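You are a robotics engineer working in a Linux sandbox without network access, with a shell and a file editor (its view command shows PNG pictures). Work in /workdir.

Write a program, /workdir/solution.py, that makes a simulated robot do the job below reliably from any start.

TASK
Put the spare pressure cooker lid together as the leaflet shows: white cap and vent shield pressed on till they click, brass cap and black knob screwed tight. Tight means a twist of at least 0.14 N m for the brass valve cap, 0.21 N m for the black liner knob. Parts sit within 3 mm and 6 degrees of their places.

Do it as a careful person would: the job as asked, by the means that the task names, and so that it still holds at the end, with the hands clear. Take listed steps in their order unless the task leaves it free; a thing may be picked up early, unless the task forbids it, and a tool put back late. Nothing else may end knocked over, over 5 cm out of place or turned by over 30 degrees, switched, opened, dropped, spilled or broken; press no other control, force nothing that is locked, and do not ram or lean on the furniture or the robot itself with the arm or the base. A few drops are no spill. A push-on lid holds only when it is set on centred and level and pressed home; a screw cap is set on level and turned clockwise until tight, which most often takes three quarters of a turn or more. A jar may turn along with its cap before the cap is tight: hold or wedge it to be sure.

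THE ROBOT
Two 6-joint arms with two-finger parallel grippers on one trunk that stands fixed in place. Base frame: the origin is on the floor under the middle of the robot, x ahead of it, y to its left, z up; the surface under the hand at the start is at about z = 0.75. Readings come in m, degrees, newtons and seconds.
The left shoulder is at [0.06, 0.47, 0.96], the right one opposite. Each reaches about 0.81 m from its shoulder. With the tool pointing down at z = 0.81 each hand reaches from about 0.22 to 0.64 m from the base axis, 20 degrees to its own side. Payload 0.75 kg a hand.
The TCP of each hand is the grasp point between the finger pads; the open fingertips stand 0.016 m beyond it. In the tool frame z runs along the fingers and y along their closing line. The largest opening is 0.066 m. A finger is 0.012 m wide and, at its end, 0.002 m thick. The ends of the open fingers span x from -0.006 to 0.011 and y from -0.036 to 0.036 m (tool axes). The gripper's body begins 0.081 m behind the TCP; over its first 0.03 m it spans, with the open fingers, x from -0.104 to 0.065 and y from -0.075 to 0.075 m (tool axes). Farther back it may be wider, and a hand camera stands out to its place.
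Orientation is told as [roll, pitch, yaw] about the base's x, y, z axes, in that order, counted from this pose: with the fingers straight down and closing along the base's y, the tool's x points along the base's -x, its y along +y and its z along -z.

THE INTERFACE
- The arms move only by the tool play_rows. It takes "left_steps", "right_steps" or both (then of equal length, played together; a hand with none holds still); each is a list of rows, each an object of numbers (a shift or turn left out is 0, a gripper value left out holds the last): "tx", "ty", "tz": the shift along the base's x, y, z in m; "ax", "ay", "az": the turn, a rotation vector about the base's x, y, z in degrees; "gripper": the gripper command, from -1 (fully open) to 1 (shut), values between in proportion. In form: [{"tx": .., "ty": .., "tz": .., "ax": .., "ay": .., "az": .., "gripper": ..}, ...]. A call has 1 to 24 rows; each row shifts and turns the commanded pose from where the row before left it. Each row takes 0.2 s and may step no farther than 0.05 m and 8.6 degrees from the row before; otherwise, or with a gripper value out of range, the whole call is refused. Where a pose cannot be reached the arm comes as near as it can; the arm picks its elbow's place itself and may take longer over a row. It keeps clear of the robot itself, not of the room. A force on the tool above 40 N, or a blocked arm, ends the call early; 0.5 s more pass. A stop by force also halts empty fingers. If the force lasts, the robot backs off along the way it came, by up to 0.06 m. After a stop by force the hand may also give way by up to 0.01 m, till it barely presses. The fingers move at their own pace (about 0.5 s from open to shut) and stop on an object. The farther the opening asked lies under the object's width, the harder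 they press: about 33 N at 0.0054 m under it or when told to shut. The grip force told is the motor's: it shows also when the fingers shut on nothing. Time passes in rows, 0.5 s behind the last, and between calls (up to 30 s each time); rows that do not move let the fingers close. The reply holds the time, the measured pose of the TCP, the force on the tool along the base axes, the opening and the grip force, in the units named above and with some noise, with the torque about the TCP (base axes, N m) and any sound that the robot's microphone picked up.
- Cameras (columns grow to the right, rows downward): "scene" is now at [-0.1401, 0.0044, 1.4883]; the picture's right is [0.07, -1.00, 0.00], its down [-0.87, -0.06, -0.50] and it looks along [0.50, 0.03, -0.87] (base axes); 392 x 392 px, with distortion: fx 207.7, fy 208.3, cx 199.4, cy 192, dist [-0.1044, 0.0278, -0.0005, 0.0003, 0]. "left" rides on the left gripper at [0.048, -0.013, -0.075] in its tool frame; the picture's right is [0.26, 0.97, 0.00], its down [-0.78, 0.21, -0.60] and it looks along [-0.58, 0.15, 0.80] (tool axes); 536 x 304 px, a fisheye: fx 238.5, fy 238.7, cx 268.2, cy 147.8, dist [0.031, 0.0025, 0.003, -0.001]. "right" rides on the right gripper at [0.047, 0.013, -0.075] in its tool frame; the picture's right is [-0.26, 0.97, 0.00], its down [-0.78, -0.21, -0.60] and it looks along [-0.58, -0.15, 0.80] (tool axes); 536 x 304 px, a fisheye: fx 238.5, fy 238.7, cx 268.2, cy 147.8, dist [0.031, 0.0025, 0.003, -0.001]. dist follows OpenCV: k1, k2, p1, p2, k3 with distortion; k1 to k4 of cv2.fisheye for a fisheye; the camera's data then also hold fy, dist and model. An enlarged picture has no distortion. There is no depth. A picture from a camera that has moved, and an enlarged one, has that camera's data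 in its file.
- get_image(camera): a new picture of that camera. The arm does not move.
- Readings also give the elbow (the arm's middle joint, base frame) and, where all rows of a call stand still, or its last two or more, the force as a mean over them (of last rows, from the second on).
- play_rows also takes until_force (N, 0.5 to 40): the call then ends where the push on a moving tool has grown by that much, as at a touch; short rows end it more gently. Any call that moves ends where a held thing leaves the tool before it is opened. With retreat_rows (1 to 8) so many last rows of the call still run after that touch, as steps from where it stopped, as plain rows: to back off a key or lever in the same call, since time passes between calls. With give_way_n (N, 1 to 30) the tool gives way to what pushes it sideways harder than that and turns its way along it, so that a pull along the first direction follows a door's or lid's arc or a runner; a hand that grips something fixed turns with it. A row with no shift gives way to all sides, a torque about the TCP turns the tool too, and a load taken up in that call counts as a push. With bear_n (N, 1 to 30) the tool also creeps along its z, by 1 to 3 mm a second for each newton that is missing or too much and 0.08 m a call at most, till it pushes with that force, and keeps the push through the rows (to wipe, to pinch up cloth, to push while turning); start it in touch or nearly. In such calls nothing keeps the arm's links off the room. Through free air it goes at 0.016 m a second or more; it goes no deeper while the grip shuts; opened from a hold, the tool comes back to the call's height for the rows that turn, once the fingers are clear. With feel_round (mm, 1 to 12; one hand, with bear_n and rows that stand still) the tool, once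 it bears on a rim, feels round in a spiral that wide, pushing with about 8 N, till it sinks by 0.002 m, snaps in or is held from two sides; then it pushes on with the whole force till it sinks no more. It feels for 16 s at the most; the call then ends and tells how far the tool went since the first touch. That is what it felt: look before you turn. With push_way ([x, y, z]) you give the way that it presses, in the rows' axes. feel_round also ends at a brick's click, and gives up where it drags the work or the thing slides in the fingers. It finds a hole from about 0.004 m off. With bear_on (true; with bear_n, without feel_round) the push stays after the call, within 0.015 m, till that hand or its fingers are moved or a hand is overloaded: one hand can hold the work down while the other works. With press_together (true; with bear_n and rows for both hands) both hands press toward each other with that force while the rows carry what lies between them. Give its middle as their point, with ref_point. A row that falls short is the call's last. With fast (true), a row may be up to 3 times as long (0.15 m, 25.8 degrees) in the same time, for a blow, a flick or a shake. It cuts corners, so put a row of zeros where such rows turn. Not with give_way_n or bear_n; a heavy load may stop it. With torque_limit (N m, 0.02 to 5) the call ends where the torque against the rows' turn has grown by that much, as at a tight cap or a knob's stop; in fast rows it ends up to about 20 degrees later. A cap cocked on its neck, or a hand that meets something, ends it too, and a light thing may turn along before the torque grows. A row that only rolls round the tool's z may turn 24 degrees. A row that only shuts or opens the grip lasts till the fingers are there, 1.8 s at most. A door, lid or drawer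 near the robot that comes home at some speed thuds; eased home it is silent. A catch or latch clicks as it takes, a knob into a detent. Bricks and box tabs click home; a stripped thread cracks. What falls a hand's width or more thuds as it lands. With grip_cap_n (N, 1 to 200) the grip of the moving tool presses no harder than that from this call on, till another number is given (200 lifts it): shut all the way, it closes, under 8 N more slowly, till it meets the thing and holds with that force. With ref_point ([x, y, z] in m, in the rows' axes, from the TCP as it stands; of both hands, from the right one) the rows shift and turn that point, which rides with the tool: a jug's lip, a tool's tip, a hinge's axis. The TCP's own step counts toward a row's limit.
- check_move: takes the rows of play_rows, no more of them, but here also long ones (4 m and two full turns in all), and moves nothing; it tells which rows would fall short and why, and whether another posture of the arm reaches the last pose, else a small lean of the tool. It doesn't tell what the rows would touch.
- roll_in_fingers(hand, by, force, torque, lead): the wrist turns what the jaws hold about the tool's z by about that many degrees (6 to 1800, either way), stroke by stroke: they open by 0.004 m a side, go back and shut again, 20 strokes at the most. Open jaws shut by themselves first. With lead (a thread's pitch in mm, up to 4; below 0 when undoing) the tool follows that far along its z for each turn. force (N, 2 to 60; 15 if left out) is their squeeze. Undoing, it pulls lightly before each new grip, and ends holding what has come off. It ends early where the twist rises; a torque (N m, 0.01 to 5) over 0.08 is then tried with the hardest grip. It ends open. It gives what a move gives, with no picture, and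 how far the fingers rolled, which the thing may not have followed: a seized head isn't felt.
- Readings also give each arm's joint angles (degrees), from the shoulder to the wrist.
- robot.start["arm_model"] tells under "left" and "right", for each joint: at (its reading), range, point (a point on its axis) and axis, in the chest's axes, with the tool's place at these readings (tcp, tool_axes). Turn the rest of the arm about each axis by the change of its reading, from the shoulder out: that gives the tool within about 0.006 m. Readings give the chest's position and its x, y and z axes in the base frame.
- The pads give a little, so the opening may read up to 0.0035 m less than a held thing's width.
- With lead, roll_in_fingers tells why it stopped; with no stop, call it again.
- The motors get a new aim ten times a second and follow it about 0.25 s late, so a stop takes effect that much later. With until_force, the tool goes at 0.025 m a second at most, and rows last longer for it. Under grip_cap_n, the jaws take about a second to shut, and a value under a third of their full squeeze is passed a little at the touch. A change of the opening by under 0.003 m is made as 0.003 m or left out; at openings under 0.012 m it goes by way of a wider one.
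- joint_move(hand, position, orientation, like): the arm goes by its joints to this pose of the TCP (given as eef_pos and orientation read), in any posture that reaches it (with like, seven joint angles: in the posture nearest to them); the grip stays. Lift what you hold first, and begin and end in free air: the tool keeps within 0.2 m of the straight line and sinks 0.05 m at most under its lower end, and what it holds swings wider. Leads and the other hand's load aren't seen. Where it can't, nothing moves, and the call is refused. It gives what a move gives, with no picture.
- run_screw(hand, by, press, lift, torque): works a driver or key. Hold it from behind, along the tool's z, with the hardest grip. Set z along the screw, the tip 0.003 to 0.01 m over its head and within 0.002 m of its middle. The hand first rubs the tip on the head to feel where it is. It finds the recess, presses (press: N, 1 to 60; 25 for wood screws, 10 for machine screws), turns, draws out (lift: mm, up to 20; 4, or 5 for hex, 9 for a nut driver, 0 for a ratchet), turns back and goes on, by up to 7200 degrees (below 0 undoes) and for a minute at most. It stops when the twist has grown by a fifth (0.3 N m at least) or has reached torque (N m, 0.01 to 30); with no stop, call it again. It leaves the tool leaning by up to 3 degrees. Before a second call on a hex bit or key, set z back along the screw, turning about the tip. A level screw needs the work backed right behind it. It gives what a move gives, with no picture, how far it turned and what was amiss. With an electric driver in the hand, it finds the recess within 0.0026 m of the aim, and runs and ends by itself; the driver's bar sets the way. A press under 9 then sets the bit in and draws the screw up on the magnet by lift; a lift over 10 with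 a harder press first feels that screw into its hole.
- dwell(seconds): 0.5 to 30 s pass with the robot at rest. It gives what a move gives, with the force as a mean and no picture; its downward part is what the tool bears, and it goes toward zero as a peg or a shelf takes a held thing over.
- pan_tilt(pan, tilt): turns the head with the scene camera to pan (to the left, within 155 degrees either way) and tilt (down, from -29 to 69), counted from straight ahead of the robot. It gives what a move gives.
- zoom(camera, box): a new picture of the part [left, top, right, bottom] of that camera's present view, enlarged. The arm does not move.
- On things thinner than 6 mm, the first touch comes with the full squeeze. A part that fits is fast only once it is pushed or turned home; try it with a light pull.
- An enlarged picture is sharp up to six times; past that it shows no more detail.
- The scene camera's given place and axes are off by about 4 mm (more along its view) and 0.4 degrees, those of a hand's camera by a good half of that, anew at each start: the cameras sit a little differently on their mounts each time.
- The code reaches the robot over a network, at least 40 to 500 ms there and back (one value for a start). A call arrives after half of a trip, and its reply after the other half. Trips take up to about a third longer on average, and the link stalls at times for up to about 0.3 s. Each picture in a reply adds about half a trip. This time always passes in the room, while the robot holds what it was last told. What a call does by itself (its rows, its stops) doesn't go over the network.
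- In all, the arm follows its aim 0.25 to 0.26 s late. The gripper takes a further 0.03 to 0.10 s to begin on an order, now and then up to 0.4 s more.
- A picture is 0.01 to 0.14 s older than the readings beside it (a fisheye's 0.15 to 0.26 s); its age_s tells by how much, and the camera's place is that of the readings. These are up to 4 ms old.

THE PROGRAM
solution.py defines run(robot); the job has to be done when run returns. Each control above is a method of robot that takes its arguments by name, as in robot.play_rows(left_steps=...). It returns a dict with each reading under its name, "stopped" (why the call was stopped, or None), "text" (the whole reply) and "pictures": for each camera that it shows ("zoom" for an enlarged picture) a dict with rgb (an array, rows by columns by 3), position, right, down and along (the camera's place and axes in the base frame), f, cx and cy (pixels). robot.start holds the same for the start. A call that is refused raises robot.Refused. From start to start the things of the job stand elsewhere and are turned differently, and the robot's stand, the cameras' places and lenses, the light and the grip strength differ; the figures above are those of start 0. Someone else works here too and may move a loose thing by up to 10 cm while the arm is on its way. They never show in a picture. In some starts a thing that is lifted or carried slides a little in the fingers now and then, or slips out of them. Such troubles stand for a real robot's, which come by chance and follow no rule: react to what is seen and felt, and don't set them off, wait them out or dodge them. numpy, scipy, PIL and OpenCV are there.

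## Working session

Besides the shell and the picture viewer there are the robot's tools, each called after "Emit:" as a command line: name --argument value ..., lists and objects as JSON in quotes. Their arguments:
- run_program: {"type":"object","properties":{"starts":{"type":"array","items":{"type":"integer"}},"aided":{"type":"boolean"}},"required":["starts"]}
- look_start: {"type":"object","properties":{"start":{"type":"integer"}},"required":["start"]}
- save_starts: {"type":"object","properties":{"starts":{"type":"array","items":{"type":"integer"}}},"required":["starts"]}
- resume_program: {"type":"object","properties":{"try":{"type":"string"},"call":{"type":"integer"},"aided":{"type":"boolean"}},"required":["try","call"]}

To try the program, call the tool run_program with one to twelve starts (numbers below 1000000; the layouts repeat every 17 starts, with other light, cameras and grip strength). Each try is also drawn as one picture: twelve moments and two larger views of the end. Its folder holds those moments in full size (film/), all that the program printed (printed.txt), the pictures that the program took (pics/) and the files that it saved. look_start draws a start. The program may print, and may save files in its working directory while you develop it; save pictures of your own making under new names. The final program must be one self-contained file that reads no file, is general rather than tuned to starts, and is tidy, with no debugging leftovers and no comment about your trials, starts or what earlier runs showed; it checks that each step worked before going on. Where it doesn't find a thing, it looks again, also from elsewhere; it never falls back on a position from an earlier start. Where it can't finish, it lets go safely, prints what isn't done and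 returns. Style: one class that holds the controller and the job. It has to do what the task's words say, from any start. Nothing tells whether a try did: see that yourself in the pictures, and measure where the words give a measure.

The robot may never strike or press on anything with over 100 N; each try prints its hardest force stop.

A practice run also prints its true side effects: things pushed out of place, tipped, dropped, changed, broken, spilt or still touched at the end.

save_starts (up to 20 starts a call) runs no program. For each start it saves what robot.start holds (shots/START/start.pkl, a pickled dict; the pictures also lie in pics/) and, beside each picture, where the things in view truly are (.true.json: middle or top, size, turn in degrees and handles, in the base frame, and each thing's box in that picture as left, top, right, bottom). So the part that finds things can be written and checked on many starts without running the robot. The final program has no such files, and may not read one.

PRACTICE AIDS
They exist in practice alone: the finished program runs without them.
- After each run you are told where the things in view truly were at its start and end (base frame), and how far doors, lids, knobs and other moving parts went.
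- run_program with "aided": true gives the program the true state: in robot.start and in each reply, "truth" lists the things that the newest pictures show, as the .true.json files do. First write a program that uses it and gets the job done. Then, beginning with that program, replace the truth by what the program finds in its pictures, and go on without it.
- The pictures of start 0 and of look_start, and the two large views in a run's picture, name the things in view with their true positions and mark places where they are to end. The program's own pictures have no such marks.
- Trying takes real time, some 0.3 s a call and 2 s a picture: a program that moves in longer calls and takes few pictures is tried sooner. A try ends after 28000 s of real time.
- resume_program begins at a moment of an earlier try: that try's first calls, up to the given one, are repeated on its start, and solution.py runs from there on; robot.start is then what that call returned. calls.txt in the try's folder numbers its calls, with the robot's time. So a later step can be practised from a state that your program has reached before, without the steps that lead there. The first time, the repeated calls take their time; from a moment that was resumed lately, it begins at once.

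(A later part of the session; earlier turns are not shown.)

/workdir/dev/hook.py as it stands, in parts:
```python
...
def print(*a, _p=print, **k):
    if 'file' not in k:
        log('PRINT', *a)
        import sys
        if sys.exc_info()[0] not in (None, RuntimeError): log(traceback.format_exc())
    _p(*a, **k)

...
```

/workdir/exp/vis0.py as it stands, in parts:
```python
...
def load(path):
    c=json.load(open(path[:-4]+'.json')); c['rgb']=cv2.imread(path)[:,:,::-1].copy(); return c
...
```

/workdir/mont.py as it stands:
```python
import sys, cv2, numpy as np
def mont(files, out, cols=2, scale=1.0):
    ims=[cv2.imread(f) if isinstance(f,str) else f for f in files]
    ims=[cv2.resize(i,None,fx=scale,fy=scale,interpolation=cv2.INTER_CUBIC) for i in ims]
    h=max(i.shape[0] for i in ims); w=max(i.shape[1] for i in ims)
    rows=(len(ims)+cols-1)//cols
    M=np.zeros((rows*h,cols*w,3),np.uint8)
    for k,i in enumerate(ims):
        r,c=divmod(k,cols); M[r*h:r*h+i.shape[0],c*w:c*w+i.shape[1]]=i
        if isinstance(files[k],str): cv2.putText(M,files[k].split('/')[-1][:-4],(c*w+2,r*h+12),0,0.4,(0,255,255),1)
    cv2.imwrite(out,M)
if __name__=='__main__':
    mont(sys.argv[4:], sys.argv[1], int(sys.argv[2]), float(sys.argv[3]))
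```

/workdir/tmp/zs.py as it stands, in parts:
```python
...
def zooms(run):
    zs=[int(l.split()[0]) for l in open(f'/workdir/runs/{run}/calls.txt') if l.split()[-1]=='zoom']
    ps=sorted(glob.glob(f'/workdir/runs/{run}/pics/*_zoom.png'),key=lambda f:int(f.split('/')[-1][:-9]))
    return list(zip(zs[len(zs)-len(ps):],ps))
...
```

View /workdir/tmp/m.jpg

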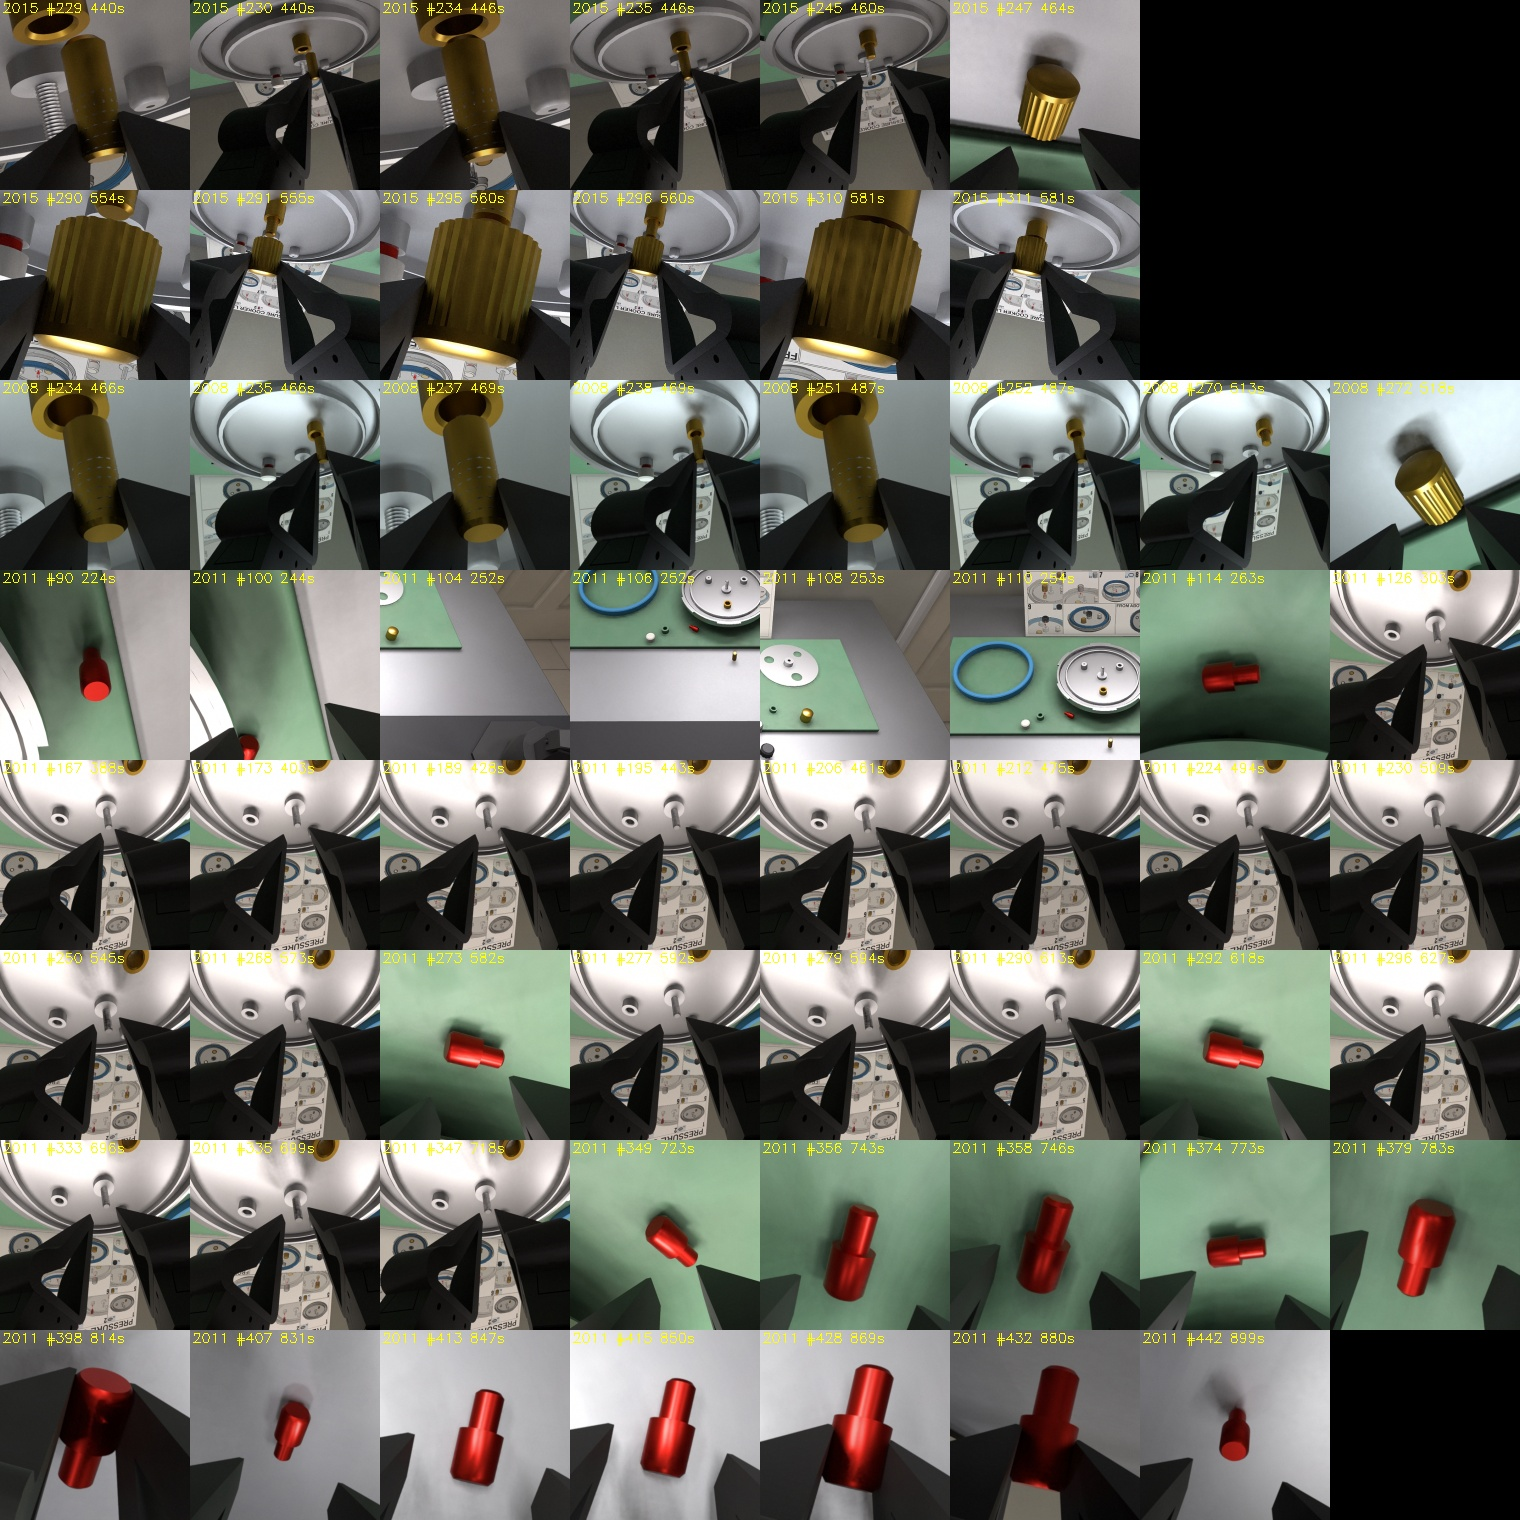

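```bash
cd /workdir; sed -n 84,140p runs/054_start2011/calls.txt | awk '{printf "%s:%s:%s ", $1,$2,$4}' | fold -w 200; echo; cat tmp/zs.py; python3 - <<'E'
import sys,json
sys.path.append('/workdir/tmp'); from zs import zooms
Z=zooms('054_start2011')
for n,p in Z:
    if 80<=n<=130:
        j=json.load(open(p.replace('.png','.json')))
        print(n,p.split('/')[-1],{k:(j[k] if not isinstance(j[k],list) else [round(x,3) for x in j[k]]) for k in j if k in('position','along','f')})
E
ls runs/054_start2011/film
```

```text
84:210.6:play_rows 85:212.3:play_rows 86:212.5:zoom 87:217.4:play_rows 88:217.6:zoom 89:223.4:play_rows 90:223.6:zoom 91:225.5:play_rows 92:231.0:play_rows 93:232.2:play_rows 94:233.1:joint_move 95:23
3.4:zoom 96:234.5:joint_move 97:235.4:joint_move 98:237.7:play_rows 99:243.3:play_rows 100:243.5:zoom 101:249.5:play_rows 102:251.2:play_rows 103:251.4:zoom 104:251.7:zoom 105:252.0:zoom 106:252.3:zoo
m 107:252.6:zoom 108:252.9:zoom 109:253.2:zoom 110:253.6:zoom 111:253.9:zoom 112:260.6:play_rows 113:262.6:play_rows 114:262.8:zoom 115:275.9:joint_move 116:278.2:play_rows 117:279.1:joint_move 118:28
2.3:play_rows 119:282.5:zoom 120:286.8:play_rows 121:292.4:play_rows 122:294.8:play_rows 123:300.3:play_rows 124:301.8:play_rows 125:302.8:joint_move 126:303.0:zoom 127:305.4:play_rows 128:305.6:zoom 
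129:307.3:play_rows 130:309.4:play_rows 131:311.0:play_rows 132:312.1:play_rows 133:317.0:play_rows 134:318.5:play_rows 135:319.6:play_rows 136:322.2:play_rows 137:323.1:joint_move 138:323.4:zoom 139:
329.2:play_rows 140:330.7:play_rows 
import sys,glob
def zooms(run):
    zs=[int(l.split()[0]) for l in open(f'/workdir/runs/{run}/calls.txt') if l.split()[-1]=='zoom']
    ps=sorted(glob.glob(f'/workdir/runs/{run}/pics/*_zoom.png'),key=lambda f:int(f.split('/')[-1][:-9]))
    return list(zip(zs[len(zs)-len(ps):],ps))
if __name__=='__main__':
    print(*[p for n,p in zooms(sys.argv[1]) if int(sys.argv[2])<=n<=int(sys.argv[3])])
81 103_zoom.png {'position': [0.377, -0.174, 0.88], 'along': [-0.042, 0.833, -0.552], 'f': 981.6}
83 105_zoom.png {'position': [0.39, -0.133, 0.89], 'along': [0.17, 0.819, -0.548], 'f': 967.8}
86 109_zoom.png {'position': [0.379, -0.179, 0.881], 'along': [0.637, -0.529, -0.561], 'f': 878.6}
88 111_zoom.png {'position': [0.329, 0.037, 0.862], 'along': [0.854, 0.335, -0.398], 'f': 924.4}
90 114_zoom.png {'position': [0.392, -0.13, 0.891], 'along': [0.168, 0.821, -0.546], 'f': 972.4}
95 119_zoom.png {'position': [0.314, -0.038, 0.868], 'along': [0.873, -0.013, -0.487], 'f': 1265.1}
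100 125_zoom.png {'position': [0.39, -0.13, 0.891], 'along': [0.174, 0.824, -0.54], 'f': 968.7}
103 129_zoom.png {'position': [-0.128, 0.0, 1.504], 'along': [0.668, 0.001, -0.745], 'f': 332.3}
104 130_zoom.png {'position': [-0.128, 0.0, 1.504], 'along': [0.668, 0.001, -0.745], 'f': 731.7}
105 131_zoom.png {'position': [-0.128, 0.0, 1.504], 'along': [0.668, 0.001, -0.745], 'f': 786.2}
106 132_zoom.png {'position': [-0.128, 0.0, 1.504], 'along': [0.668, 0.001, -0.745], 'f': 797.8}
107 133_zoom.png {'position': [-0.128, 0.0, 1.504], 'along': [0.668, 0.001, -0.745], 'f': 759.1}
108 134_zoom.png {'position': [-0.128, 0.0, 1.504], 'along': [0.668, 0.001, -0.745], 'f': 757.6}
109 135_zoom.png {'position': [-0.128, 0.0, 1.504], 'along': [0.668, 0.001, -0.745], 'f': 797.0}
110 136_zoom.png {'position': [-0.128, 0.0, 1.504], 'along': [0.668, 0.001, -0.745], 'f': 804.6}
111 137_zoom.png {'position': [-0.128, 0.0, 1.504], 'along': [0.668, 0.001, -0.745], 'f': 777.2}
114 140_zoom.png {'position': [0.386, 0.083, 0.888], 'along': [0.554, -0.619, -0.558], 'f': 897.8}
119 147_zoom.png {'position': [0.371, 0.063, 0.885], 'along': [0.691, -0.449, -0.567], 'f': 912.9}
126 155_zoom.png {'position': [0.458, -0.11, 0.91], 'along': [0.786, 0.403, -0.47], 'f': 308.9}
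128 157_zoom.png {'position': [0.463, -0.105, 0.892], 'along': [0.792, 0.405, -0.456], 'f': 307.4}
00_0s.png
01_59s.png
02_124s.png
03_211s.png
04_329s.png
05_507s.png
06_823s.png
07_1015s.png
08_1249s.png
09_1537s.png
10_1892s.png
11_2224s.png
```

```bash
cd /workdir; cat src/f_handle.py
```

```text
    # Taking and putting

    def stages(self, part):
        """Free poses on the table or the board at which a part can be put down and gripped anew."""
        ways = [turn(2, yaw) for yaw in SPINS[::4]] if part.keyed else [np.eye(3)]
        ways += attitudes((90,), 12) if lean(part.T) > 60 * DEG and not part.large else []
        rows, apart = ((290, 320, 470, 510), 45) if part.large else ((270, 330), 90)
        places = [(x, y) for x in rows for y in range(-360, 361, apart)]
        poses = []
        for at in np.array(places + [part.T[:2, 3]] * part.large, float):
            level = self.level_at(np.r_[at, 0])
            round_it = [at + (part.radius + (3 if part.large else 20)) * share * np.array([np.cos(a), np.sin(a)])
                        for a in SPINS for share in np.linspace(0, 1, 12)]
            heights = self.maps[9][cells(np.array(round_it))]
            free = heights.max() < level + 1 and all(norm(at - bad[:2]) > 40 for bad in self.bad_stages)
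            if free and level < LID_FLOOR and (heights > level - 1).mean() > 0.8:
                poses += [laid(part, R, at, level) for R in ways]
        return poses

    def taking_costs(self, part, T):
        """The cost of each grasp of a part at a pose, raised for those like one that has failed there."""
        costs, tools = grasp_costs(self.maps, part, T), T @ grasps(part)[1]
        for hand, failed in part.failed_grasps:
            alike = (tools[..., :3, :3] * failed[:3, :3]).sum((-1, -2)) > 2.7
            costs[HANDS.index(hand)] += 1.5 * (alike & (norm(tools[..., :3, 3] - failed[:3, 3], axis=-1) < 70))
        return costs

    def plan(self, part, aside=False):
        """The first move on the cheapest way to the part's place, if need be over stages; None if there is no way."""
        self.map_heights(without=part)
        pitch, holds = grasps(part)
        poses = [squared_up(part, part.T), self.seat(part)]
        costs = [self.taking_costs(part, poses[0]), grasp_costs(self.maps, part, poses[1])]
        blind = 0.7 if part.large else np.inf   # pitched the other way, the camera does not see the seat
        costs[1] += np.where(pitch > -1 * DEG, ((pitch - 25 * DEG) / (30 * DEG)) ** 2, blind)[:, None]

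        def brief(cost):
            return cost if part.keyed else cost.min(-1, keepdims=True)

        if aside or not (brief(costs[0]) + brief(costs[1])).min() < 1.5:
            stages = self.stages(part)
            poses += stages
            for T in stages:
                visits = sum(norm(T[:2, 3] - used[:2]) < 40 for used in part.used_stages)
                costs.append(self.taking_costs(part, T) + 0.4 * visits)
        table = np.array([brief(cost).ravel() for cost in costs])
        onward = np.array([1.5 + (row + table).min(1) for row in table])
        to_go = np.where(np.arange(len(poses)) == 1, 0, np.inf)
        for _ in range(3):
            to_go[2:] = (onward[2:] + to_go).min(1, initial=np.inf)
        to_go[1] = np.inf if aside else 0
        goal = int(np.argmin(onward[0] + to_go))
        if not np.isfinite(onward[0, goal] + to_go[goal]):
            return None
        side, kind, spin = np.unravel_index(np.argmin(table[0] + table[goal]), brief(costs[0]).shape)
        spins = (spin, spin) if part.keyed else (costs[0][side, kind].argmin(), costs[goal][side, kind].argmin())
        grasp = pose(inv(part.T[:3, :3]) @ poses[0][:3, :3]) @ holds[kind, spins[0]]
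        return SimpleNamespace(hand=HANDS[side], grasp=grasp, last=goal == 1,
                               goal=poses[goal] @ holds[kind, spins[1]] @ inv(grasp))

    def in_the_way(self, part, gap):
        """The nearest other loose part, if it comes closer to a part than a gap."""
        outline_of = {other.name: apply(other.T, other.hull)[:, :2]
                      for other in self.loose_parts() if other.T is not None}
        own = outline_of.pop(part.name)
        gaps = {name: norm(points[:, None] - own, axis=2).min() for name, points in outline_of.items()}
        name = min(gaps, key=gaps.get, default=None)
        return next((other for other in self.parts if other.name == name and gaps[name] < gap), None)

    def refit_loose(self, hand, part):
        """Look once more at a part that the hand is about to take."""
        if part.name == 'lid':
            self.refit_lid(hand)
            part.T = self.seat(part)
            return
        view = self.hand_view(hand, apply(part.T, np.vstack([part.hull + d for d in ball(0, 12)])))
        if part.large:
            spread = [4, 4, 3, 0.7 * DEG, 0.7 * DEG, 3 * DEG]
            fit = align([view], part.shape, part.T, spread, part.middle, windows=(12, 8, 5, 3, 2))
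        else:   # in the hand's shadow its colour tells little, so only its edges are rated
            spread, view = [4, 4, 3, 1.5 * DEG, 1.5 * DEG, 6 * DEG], shrunk(view, 5 / scale(view, part.T[:3, 3]))
            near = search(view, part, [part.T], 5, spread)[0].T
            fit = align([view], part.shape, near, spread, part.middle, part.T, (2,))
        self.dbg = [view], fit
        if fit.score < 0.35:
            raise RuntimeError(f'the {part.name} is no longer where it was')
        part.T = fit.T

    def refit_held(self):
        """See how the part sits in the fingers, where it may slide, swing or squash; false if it does not show."""
        held, part, known = self.held, self.held.part, inv(self.held.grasp)
        view = self.hand_view(held.hand, apply(self.held_pose(), np.vstack([part.hull + d for d in ball(0, 5)])))
        view.T = inv(view.tool) @ view.T
        view, pivot = shrunk(view, 6 / scale(view, PAD)), apply(held.grasp, PAD)
        squash = (self.opening(held.hand) + 1.4) / part.width
        forms = [np.eye(4)] + [np.diag([1, squash, 1, 1])] * (squash < 0.9 and not part.large)

        def best_of(steps, spread):
            fits = []
            for form in forms:
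                for x, z, swung in steps:
                    start = form @ moved(known, np.r_[x, 0, z, 0, swung * DEG, 0], pivot)
                    fits.append(align([view], part.shape, start, spread, pivot, form @ known, (8, 5, 3, 2, 2)))
                    fits[-1].T = inv(form) @ fits[-1].T
            return max(fits, key=lambda fit: fit.score)

        swung, spread = 5 if part.large else 8, [1.5, 0.4, 1.5, 1.5 * DEG, 4.5 * DEG, 1.5 * DEG]
        steps = [(0, 0, 0), (2, 0, 0), (-2, 0, 0), (0, 2, 0), (0, -2, 0), (0, 4, 0), (0, 0, swung), (0, 0, -swung)]
        fit = best_of(steps, spread)
        if fit.score < 0.45:
            steps = [(x, z, k * swung) for x in (-6, -3, 0, 3, 6) for z in (-3, 0, 3, 6) for k in (-3, -1.5, 0, 1.5, 3)]
            fit = max(fit, best_of(steps, [6, 0.4, 6, 2 * DEG, 25 * DEG, 2 * DEG]), key=lambda fit: fit.score)
        if part.keyed:   # it may also have spun about its hub
            other = max((align([view], part.shape, T, spread, pivot, windows=(8, 5, 3, 2, 2))
                         for T in fit.T @ pose(turn(2, np.arange(-30, 31, 3) * DEG))), key=lambda fit: fit.score)
            fit = other if other.score > fit.score + 0.04 else fit
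        self.dbg = [view], fit
        if fit.score > 0.25:
            held.grasp = inv(pose(Rotation.from_matrix(fit.T[:3, :3]).as_matrix(), fit.T[:3, 3]))
        return fit.score > 0.25

    def check_held(self):
        if not self.refit_held():
            raise RuntimeError(f'the {self.held.part.name} does not show between the fingers')

    def refit_lid(self, hand, bearing=None, pinned=False):
        """Look at the lid, past what the hand holds and a part that it bears but that is not yet fitted.

        If the hand has just let go of that part, the lid is pinned there and can only have turned about it.
        """
        shape, pivot = self.lid_shape(), bearing.place if pinned else np.zeros(3)
        spread = [3 if pinned else 8] * 2 + [4, 1 * DEG, 1 * DEG, 5 * DEG]
        view = self.hand_view(hand, apply(self.lid, ball(0, 110) * (1, 1, 0.2)))
        if self.held:
            hide_skin(view, apply(view.tool @ inv(self.held.grasp), self.held.part.skin))
            if self.held.part.keyed:   # what shows through the holes is good for a small correction only
                spread = [0.8, 0.8, 0.3, 0.1 * DEG, 0.1 * DEG, 0.4 * DEG]
                fit = align([view], shape, self.lid, spread, windows=(6, 4, 2, 2))
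                self.dbg = [view], fit, shape
                self.lid = fit.T
                return view
        if bearing:
            shape += [SimpleNamespace(**{**vars(b), 'profile': b.profile * (1, 1, pinned)})
                      for b in set_at(bearing.shape, apply(inv(self.lid), self.seat(bearing)[:3, 3]))]
        small = shrunk(view, 1.2 * norm(self.lid[:3, 3] - view.T[:3, 3]) / view.f)
        starts = [self.lid, align([small], shape, self.lid, spread, pivot, windows=(8, 5, 3)).T,
                  slid_level(small, shape, self.lid, pivot, 6 if pinned else 10)[1]]
        fits = [align([view], shape, T, spread, pivot, self.lid, (5, 3, 2, 2)) for T in starts]
        fit = max(fits, key=lambda fit: fit.score)
        if fit.score < 0.48:   # it slides and turns easily
            starts = [slid_level(small, shape, T, pivot, 6 if pinned else 40)
                      for T in spun(self.lid, self.lid @ pose(p=pivot), np.arange(-40, 41, 4) * DEG)]
            starts = [align([small], shape, T, spread, pivot, windows=(8, 5, 3)).T
                      for _, T in sorted(starts, key=lambda start: -start[0])[:4]]
            fits = [fit] + [align([view], shape, T, spread, pivot, windows=(5, 3, 2, 2)) for T in starts]
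            fit = max(fits, key=lambda fit: fit.score - 0.05 * min(abs(difference(fit.T, self.lid)[5]) / (10 * DEG), 1))
        self.dbg = [view], fit, shape
        self.lid_lost = fit.score < 0.35
        if self.lid_lost:
            raise RuntimeError('the lid is not where it was')
        self.lid = fit.T
        return view

    def grip(self, part, hand, grasp):
        """Shut the fingers on a part near a planned grasp; they draw it to their middle."""
        width = self.fingers(hand, 0)
        if not max(part.width - 8, 3) < width < part.width + 2:
            self.fingers(hand, part.width + 2 * LEAST_GAP)
            raise RuntimeError(f'the fingers shut to {width:.1f} mm on the {part.name}')
        step, closing = difference(inv(part.T) @ self.true_pose(hand), grasp, PAD), grasp[:3, 1]
        step = np.r_[step[:3] - closing * (step[:3] @ closing), closing * (step[3:] @ closing)]
        self.held = SimpleNamespace(hand=hand, part=part, planned=grasp, grasp=moved(grasp, step, PAD), seated=False)

    def reach_for(self, part, hand, grasp):
        """Bring the open fingers round a part, looking at it on the way, and grip it."""
        part.failed_grasps.append((hand, part.T @ grasp))
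        self.map_heights(without=part)
        self.fingers(hand, widest_opening(self.maps, part, squared_up(part, part.T) @ grasp))
        self.map_heights()
        self.go(hand, backed_off(part.T @ grasp, 32))
        self.anchor(hand)
        self.map_heights(without=part)
        self.refit_loose(hand, part)
        self.line(hand, backed_off(part.T @ grasp, 12), 5)
        self.refit_loose(hand, part)
        if self.settle(hand, backed_off(part.T @ grasp, 10), within=1.5) > 4:
            raise RuntimeError(f'the hand is held up on its way to the {part.name}')
        self.line(hand, part.T @ grasp, 3)
        missed = self.settle(hand, part.T @ grasp, within=0.8)
        if missed > 2.5:
            raise RuntimeError(f'the fingers do not get round the {part.name}')
        if missed > 0.8:   # the tips may be pressing on something
            self.anchor(hand)
        self.grip(part, hand, grasp)

    def take(self, part, hand, grasp):
        self.reach_for(part, hand, grasp)
        self.line(hand, shift(z=15) @ self.true_pose(hand), 4)
        self.check_held()
        part.failed_grasps.pop()

    def held_pose(self):
        return self.true_pose(self.held.hand) @ inv(self.held.grasp)

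    def relax(self):
        """Stop pushing with the held part."""
        self.lower(self.held_pose(), 0)

    def open_fingers(self):
        """Let go of the held part where it is; returns the hand."""
        held, self.held = self.held, None
        tool = self.true_pose(held.hand)
        held.part.T = tool @ inv(held.grasp)
        self.fingers(held.hand, widest_opening(self.maps, held.part, tool))
        return held.hand

    def let_go(self):
        if self.held.seated and self.held.part.fixing:
            self.relax()
        hand = self.open_fingers()
        self.line(hand, backed_off(self.true_pose(hand), 28), 5)

    def placing_costs(self, poses):
        """The cost of bringing the held part to each of some poses; at a pinch it is let go a little higher."""
        held = self.held
        return np.min([holding_costs(self.maps, held.part, held.hand, shift(z=z) @ poses @ held.grasp) + z / 2
                       for z in (0, 4)], 0)

    def carry(self, poses, height, penalties=0):
        """Carry the held part to a height over the handiest of some poses, choosing anew if it slid on the way."""
        held = self.held
        for _ in range(4):
            grasp, costs = held.grasp, self.placing_costs(poses) + penalties
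            if not np.isfinite(costs.min()):
                break
            goal = poses[np.argmin(costs)]
            self.go(held.hand, shift(z=height) @ goal @ grasp)
            self.anchor(held.hand)
            self.refit_held()
            slid = difference(inv(held.grasp), inv(grasp), apply(grasp, PAD))
            if norm(slid[:3]) < 3.5 and norm(slid[3:]) < (3 if held.part.large else 5) * DEG:
                return goal
        raise RuntimeError(f'the {held.part.name} sits badly in the fingers')

    def lower(self, T, height, push=0.0):
        """One step of the held part toward a height over a pose; returns the height that it has reached."""
        held = self.held
        error = self.nudge(held.hand, shift(z=height) @ T @ held.grasp, inv(held.grasp)[:3, 3], -push * UP, learn=False)
        return height - error[2]

    def put_down(self, poses, penalties=0):
        """Set the held part down at one of some poses on the table or the board."""
        held, T = self.held, self.carry(poses, 16, penalties)
        self.line(held.hand, shift(z=3) @ T @ held.grasp, 3)
        self.settle(held.hand, shift(z=3) @ T @ held.grasp, apply(inv(held.grasp), held.part.middle), 1.2)
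        for height in (0, -2, -4):
            reached = self.lower(T, height)
            if reached > height + 1.8 and height:
                break
        if reached > 8:
            self.bad_stages.append(T[:3, 3])
            raise RuntimeError(f'the {held.part.name} does not come down on the place for it')
        held.part.used_stages.append(T[:3, 3])
        self.let_go()

    def set_aside(self):
        """Put the held part down on a free place: squarely if the hand can, or else as it is held."""
        part = self.held.part
        part.T = self.held_pose()
        self.map_heights(without=part)
        poses = np.array(self.stages(part))
        if not np.isfinite(self.placing_costs(poses).min()):
            places = np.unique(apply(poses, part.middle).round(), axis=0)
            poses = np.array([laid(part, R @ part.T[:3, :3], at, self.level_at(at))
                              for at in places for R in turn(2, SPINS[::4])])
        self.put_down(poses)

    def lid_can_go(self, place):
        """Whether the lid can be drawn to a place without closing in on a loose part."""
        points = [point[:2] for part in self.loose_parts() if part.T is not None for point in apply(part.T, part.hull)]
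        return all(norm(point - place[:2]) >= min(norm(point - self.lid[:2, 3]), 122) for point in points)

    def draw_lid(self, place):
        """Draw the lid over the board; an arm is soft to the side, so the one that points most that way does it."""
        handle, step = lid_handle(self.plate_fitted()), (place - self.lid[:3, 3]) * (1, 1, 0)
        self.map_heights()
        handle.T = self.seat(handle)
        pitch, holds = grasps(handle)
        costs = grasp_costs(self.maps, handle, handle.T) + ((pitch[:, None] - 25 * DEG) / (30 * DEG)) ** 2
        for side, hand in enumerate(HANDS):
            sideways = np.cross(unit(place - SHOULDER[hand]), unit(step))[2]
            costs[side] += awkwardness(hand, pose(p=step) @ handle.T @ holds) + 5 * sideways ** 2
        if np.isinf(costs.min()):
            raise RuntimeError('no hand can draw the lid along')
        side, kind, spin = np.unravel_index(costs.argmin(), costs.shape)
        hand = HANDS[side]
        self.reach_for(handle, hand, holds[kind, spin])
        self.held.seated = self.lid_lost = True
        start = self.held_pose()
        self.line(hand, pose(p=step) @ self.true_pose(hand), 2)
        self.relax()
        self.lid = shift(*(self.held_pose() - start)[:2, 3]) @ self.lid
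        self.let_go()
        self.anchor(hand)
        self.refit_lid(hand)
        self.map_heights()

    def room_for(self, part):
        """A place for the lid, near its own and far from a part, at which the part can be fetched; or else None."""
        lid, places = self.lid, self.lid_home + 36 * turn(2, SPINS[::3])[:, :, 0]
        places = [place for place in places if self.lid_can_go(place)]
        try:
            for place in sorted(places, key=lambda place: -norm(place - apply(part.T, part.middle))):
                self.lid = pose(lid[:3, :3], place)
                if self.plan(part):
                    return place
        finally:
            self.lid = lid

    def fetch(self, part):
        """Get a part into a hand that can fit it, moving what is in its way and gripping it anew as needed."""
        for _ in range(7):
            self.locate(part)
            move, moving = self.plan(part), part
            other = self.in_the_way(part, 5 if move else 50)
            if other and (not move or part.radius < other.radius < 50):
                self.locate(other)
                aside = self.plan(other, aside=True)
                move, moving = (aside, other) if aside else (move, part)
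            if not move:
                place = self.room_for(part)
                if place is None:
                    break
                self.draw_lid(place)
                continue
            if move.last and moving.keyed:   # once in the hand, it hides most of the lid
                self.go(move.hand, shift(z=part.clear + 6) @ move.goal @ move.grasp)
                self.anchor(move.hand)
                self.refit_lid(move.hand)
            self.take(moving, move.hand, move.grasp)
            if move.last:
                return
            self.put_down(*near_poses(move.goal))
        raise RuntimeError(f'no hand can bring the {part.name} to its place')
```

```bash
cd /workdir; R=runs/054_start2011; python3 mont.py tmp/m.jpg 4 0.9 $R/pics/114_zoom.png $R/pics/119_zoom.png $R/pics/125_zoom.png $R/pics/132_zoom.png $R/pics/140_zoom.png $R/pics/147_zoom.png $R/film/03_211s.png $R/film/04_329s.png; cat src/g_job.py
```

```text
    # Fitting

    def seat(self, part):
        """The pose at which a part is set on, less what it has been screwed down since."""
        return self.lid @ pose(p=part.place + max(part.rest - part.pitch * part.turned / (2 * np.pi), 0) * UP)

    def line_up(self, seat, height, within):
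        """Bring the held part to a height over a pose in the lid's frame, by looking at both."""
        held = self.held
        self.refit_lid(held.hand)
        target = self.lid @ shift(z=height) @ seat @ held.grasp
        if norm(target[:3, 3] - self.true_pose(held.hand)[:3, 3]) > 4:
            self.line(held.hand, target, 3)
        self.settle(held.hand, target, inv(held.grasp)[:3, 3], within)

    def insert(self):
        """Lower the held part into its seat; where it stands on the edge, lift it and try a little to one side."""
        held, part = self.held, self.held.part
        clear, entry = part.clear - part.rest, part.entry - part.rest
        spins = np.zeros(1) if part.keyed else SPINS
        seat = self.carry(self.seat(part) @ pose(turn(2, spins)), clear + 10)
        seat = inv(self.lid) @ seat
        self.line_up(seat, clear + 4, 1.0)
        for side in [(0, 0), (0, 0), (0.9, 0), (-0.9, 0), (0, 0.9), (0, -0.9)]:
            self.check_held()
            self.line_up(shift(*side) @ seat, entry + 2, 0.45)
            for height in np.arange(entry - 1, -7, -2.5):
                reached = self.lower(self.lid @ shift(*side) @ seat, height)
                if reached > height + 4 or reached < 0.5 and not part.fixing:
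                    break
            if reached < min(2.5, entry / 2):
                held.seated = True
                return
            self.line(held.hand, shift(z=entry + 3 - reached) @ self.true_pose(held.hand), 3)
        raise RuntimeError(f'the {part.name} does not go into its seat')

    def regrip(self, part):
        """Grip a part on its seat; one that is screwed, so that the hand has room for a long clockwise stroke."""
        self.map_heights(without=part)
        part.T = self.seat(part)
        pitch, holds = grasps(part)
        costs = self.taking_costs(part, part.T)
        room = np.minimum(np.maximum(1.2 - costs, 0).sum(-1), 16) - 3 * np.abs(pitch) - np.minimum(costs.min(-1), 50)
        side, kind = np.unravel_index((room - 99 * (np.abs(pitch - 25 * DEG) > 26 * DEG)).argmax(), room.shape)
        hand, grasp = HANDS[side], holds[kind, costs[side, kind].argmin()]
        first, last = self.stroke(part, hand, part.T @ grasp) if part.fixing == 'screw' else (0, 0)
        self.reach_for(part, hand, pose(turn(2, first)) @ grasp)
        part.failed_grasps.pop()
        self.held.seated = True
        return first - last

    def bear_down(self, most, give):
        """Push harder and harder till something clicks, or the hand sinks by more than the part can give."""
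        start = T = self.held_pose()
        for push in range(4, most + 1, 2):
            if self.clicked or self.lower(T, 0, push) < -give:
                return
            strayed = np.clip(self.held_pose()[:3, 3] - start[:3, 3], -1, 1)
            T = pose(p=strayed * (-0.8, -0.8, 0)) @ T   # keeps the push straight

    def press(self, part):
        """Press the part till it clicks home: in the fingers, and if they slip, with their tips from above."""
        if not self.clicked:
            if not self.held:
                self.regrip(part)
            self.bear_down(24, 2.5)
        if not self.clicked:
            hand = self.held.hand
            self.let_go()
            self.anchor(hand)
            self.refit_lid(hand, part)
            self.fingers(hand, 0)
            R, top = self.true_pose(hand)[:3, :3], apply(self.seat(part), part.height * UP)
            tool = pose(R, top - min(FINGER_TIP[::2] @ R.T, key=lambda tip: tip[2]))
            for height in (6, 3, 0):
                self.settle(hand, shift(z=height) @ tool, within=1.2)
            self.held = SimpleNamespace(hand=hand, part=part, grasp=inv(self.seat(part)) @ tool, seated=True)
            self.lower(self.seat(part), -3)
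            self.bear_down(30, 6)
        if not self.clicked:
            raise RuntimeError(f'the {part.name} did not click')
        part.fastened = True

    def stroke(self, part, hand, tool, lead=150 * DEG):
        """Where the best clockwise stroke round a part starts, at most lead before a tool pose, and where it ends."""
        angles = np.arange(lead, -151 * DEG, -2.5 * DEG)
        costs = holding_costs(self.maps, part, hand, spun(tool, self.seat(part), angles))
        stretch = np.cumsum(np.isinf(costs))
        passable = np.isfinite(costs) & (stretch == stretch[np.argmin(np.abs(angles) + 9 * np.isinf(costs))])
        worth = np.cumsum(np.where(passable, np.clip(costs.min() + 0.4, 1.1, 2.5) - costs, -99))
        span = angles[:, None] - angles
        allowed = (span >= 0) & (span < STROKE) & ((lead > 0) | (angles == 0))[:, None]
        first, last = np.unravel_index(np.where(allowed, worth - worth[:, None], -1).argmax(), span.shape)
        return angles[first], angles[last]

    def twist(self, part, angle, push):
        """One quick clockwise stroke, which also draws the lid back if it has strayed; true if the twist rose."""
        hand, axis = self.held.hand, pose(p=self.held_pose()[:3, 3])
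        tool, shares = self.true_pose(hand), np.linspace(0, 1, int(angle / (5.4 * DEG)) + 2)[1:]
        strayed = (self.lid[:3, 3] - self.lid_home) * (1, 1, 0)
        back = -unit(strayed) * np.clip(0.5 * (norm(strayed) - 15), 0, 3) * angle / STROKE
        path = pose(p=np.minimum(3 * shares, 1)[:, None] * back) @ spun(tool, axis, -angle * shares)
        stopped = self.follow(hand, path, push, torque_limit=SNUG)
        part.turned -= np.arctan2(*(self.true_pose(hand) @ inv(tool))[1::-1, 0])
        return stopped

    def tighten(self, part, angle, push):
        """Turn on in small steps, over which the fingers may slip; true if the twist passed the part's torque."""
        hand, axis = self.held.hand, pose(p=self.held_pose()[:3, 3])
        tool, felt = self.true_pose(hand), []
        for step in np.arange(5 * DEG, np.clip(angle, 30 * DEG, 52 * DEG), 5 * DEG):
            self.follow(hand, spun(tool, axis, [2.5 * DEG - step, -step]), push)
            felt.append(self.readings[hand + '_moment'][2] - WRIST_FRICTION)
            if felt[-1] > 1.8 * part.torque:
                break
        self.dbg = felt
        return max(felt) > part.torque

    def wind_back(self, part):
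        """Open the fingers, go back round the part and grip it anew; returns the length of the next stroke."""
        grasp = self.held.planned
        self.relax()
        hand = self.open_fingers()
        tool, axis = self.true_pose(hand), pose(p=part.T[:3, 3])
        first, last = self.stroke(part, hand, tool)
        if first - last < STROKE / 2:
            self.line(hand, backed_off(tool, 28), 5)
            self.refit_lid(hand, part, pinned=True)
            return self.regrip(part)
        self.follow(hand, spun(tool, axis, np.linspace(0, first, int(abs(first) / (7 * DEG)) + 2)))
        self.anchor(hand)
        self.refit_lid(hand, part, pinned=True)
        self.map_heights(without=part)
        spin = np.arctan2(*(self.true_pose(hand) @ inv(grasp))[1::-1, 0])
        part.T = pose(turn(2, spin), self.seat(part)[:3, 3])
        self.settle(hand, part.T @ grasp, within=1.3)
        self.grip(part, hand, grasp)
        self.held.seated = True
        return first - last

    def screw(self, part):
        """Turn the part in quick, light strokes till it is snug, then in slow ones till it is twice felt tight."""
        if self.held:
            self.lower(self.held_pose(), 0, 5)
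            self.twist(part, -self.stroke(part, self.held.hand, self.true_pose(self.held.hand), 0)[1], 5)
            self.let_go()
        angle, push, snug, felt_tight = self.regrip(part), 4, False, 0
        for _ in range(45):
            if snug:
                snug = self.tighten(part, angle, push)
                felt_tight += snug
            else:
                snug = self.twist(part, angle, push)
            if felt_tight == 2:
                part.fastened = True
                return
            lid, angle = self.lid, self.wind_back(part)
            if difference(self.lid, lid)[5] < -10 * DEG:   # the lid turned along, so it is held down harder
                push = min(push + 5, 19)
        raise RuntimeError(f'the {part.name} does not get tight')

    def height_over_place(self, part, hand):
        """How far over its place a hand's camera sees a part sit squarely; infinite if it does not."""
        view = self.refit_lid(hand, part)
        place = self.lid @ pose(p=part.place)
        points, tangents = outline(part.shape, apply(inv(place), view.T[:3, 3]), 2 / scale(view, place[:3, 3]))
        seen = ~covered(self.lid_shape() + LID_BULK, points + part.place, apply(inv(self.lid), view.T[:3, 3]))
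        spread = [0.7, 0.7, 4, 2 * DEG, 2 * DEG, 2 * DEG]
        fit = max((align([view], (points[seen], tangents[seen]), shift(z=z) @ place, spread, windows=(4, 3, 2, 2))
                   for z in np.arange(-1.5, 8, 1.5)), key=lambda fit: fit.score)
        off = difference(fit.T, place)
        self.dbg = view, fit, (points[seen], tangents[seen]), off
        square = norm(off[:2]) < 2.8 and norm(off[3:5]) < (1.5 if part.large else 5) * DEG
        return off[2] if square and fit.score * colour_match(view, part, fit.T) > 0.3 else np.inf

    def sits(self, part, slack):
        """Whether a part is seen at its place, or at most slack over it; if not at first, from other sides too."""
        centre, views = apply(self.lid, part.place + part.middle), []
        hand = min(HANDS, key=lambda hand: norm(self.true_pose(hand)[:3, 3] - centre))
        for attempt in range(3):
            if attempt or part.large or norm(self.true_pose(hand)[:3, 3] - centre) > 80:
                self.map_heights()
                hand = self.look_at(centre, 110 if part.large else 70, views)
            if self.height_over_place(part, hand) < slack + 2.2:
                return True
            views.append(SimpleNamespace(T=self.true_pose(hand) @ self.arms[hand].mount))
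        return False

    def recover(self):
        """After a mishap, lift both hands, set down what is still held and look for the lid if it was lost."""
        held = self.held
        for hand in HANDS:
            self.anchor(hand)
            if held and held.hand == hand and (held.seated or self.opening(hand) < held.part.width - 8):
                self.open_fingers()
            if np.abs(self.read_joints(hand) - PARKED[hand]).max() > 5 * DEG:
                self.line(hand, backed_off(self.true_pose(hand), 25), 5)
        if self.held:
            self.set_aside()
        if self.lid_lost:
            self.find_lid(self.overview())
            self.map_heights()
            self.refit_lid(self.look_at(self.lid[:3, 3], 130))

    def fit(self, part):
        """Do one step of the leaflet and see that it is done, trying again as needed."""
        for attempt in range(8):
            try:
                if attempt:
                    self.recover()
                elif norm(self.lid[:3, 3] - self.lid_home) > 28 and self.lid_can_go(self.lid_home):
                    self.draw_lid(self.lid_home)
                near = attempt and part.T is not None and norm(part.T[:3, 3] - self.seat(part)[:3, 3]) < 45
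                if not (near and self.sits(part, part.rest if part.fixing else 0)):
                    part.fastened, part.turned = False, 0.0
                    self.fetch(part)
                    self.clicked = False
                    self.insert()
                if part.fixing == 'press' and not part.fastened:
                    self.press(part)
                if part.fixing == 'screw' and not part.fastened:
                    self.screw(part)
                if self.held:
                    self.let_go()
                if self.sits(part, 0):
                    part.fitted = True
                    return
                part.fastened &= part.fixing == 'press'
            except Exception as trouble:
                print(f'{part.name}: {trouble}')
        raise RuntimeError(f'the {part.name} could not be fitted')

    def leave(self):
        """Let go of everything safely and draw both hands back."""
        try:
            self.recover()
        except Exception as trouble:
            print(trouble)
        for hand in HANDS:
            try:
                if self.held and self.held.hand == hand:
                    self.let_go()
                self.park(hand)
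            except Exception as trouble:
                print(trouble)

    def prepare(self):
        """Survey the work, if need be again with the head turned another way."""
        for pan, tilt in (0, 48), (6, 54), (-6, 44):
            try:
                return self.survey(pan, tilt)
            except Exception as trouble:
                print(f'survey: {trouble}')
        raise RuntimeError('the work could not be made out')

    def assemble(self):
        """The whole job."""
        try:
            self.prepare()
            for part in self.parts:
                self.fit(part)
        except RuntimeError as trouble:
            print(trouble)
        self.leave()
        missing = [part.name for part in self.loose_parts()]
        print('Not fitted: ' + ', '.join(missing) if missing else 'The lid is put together.')
```

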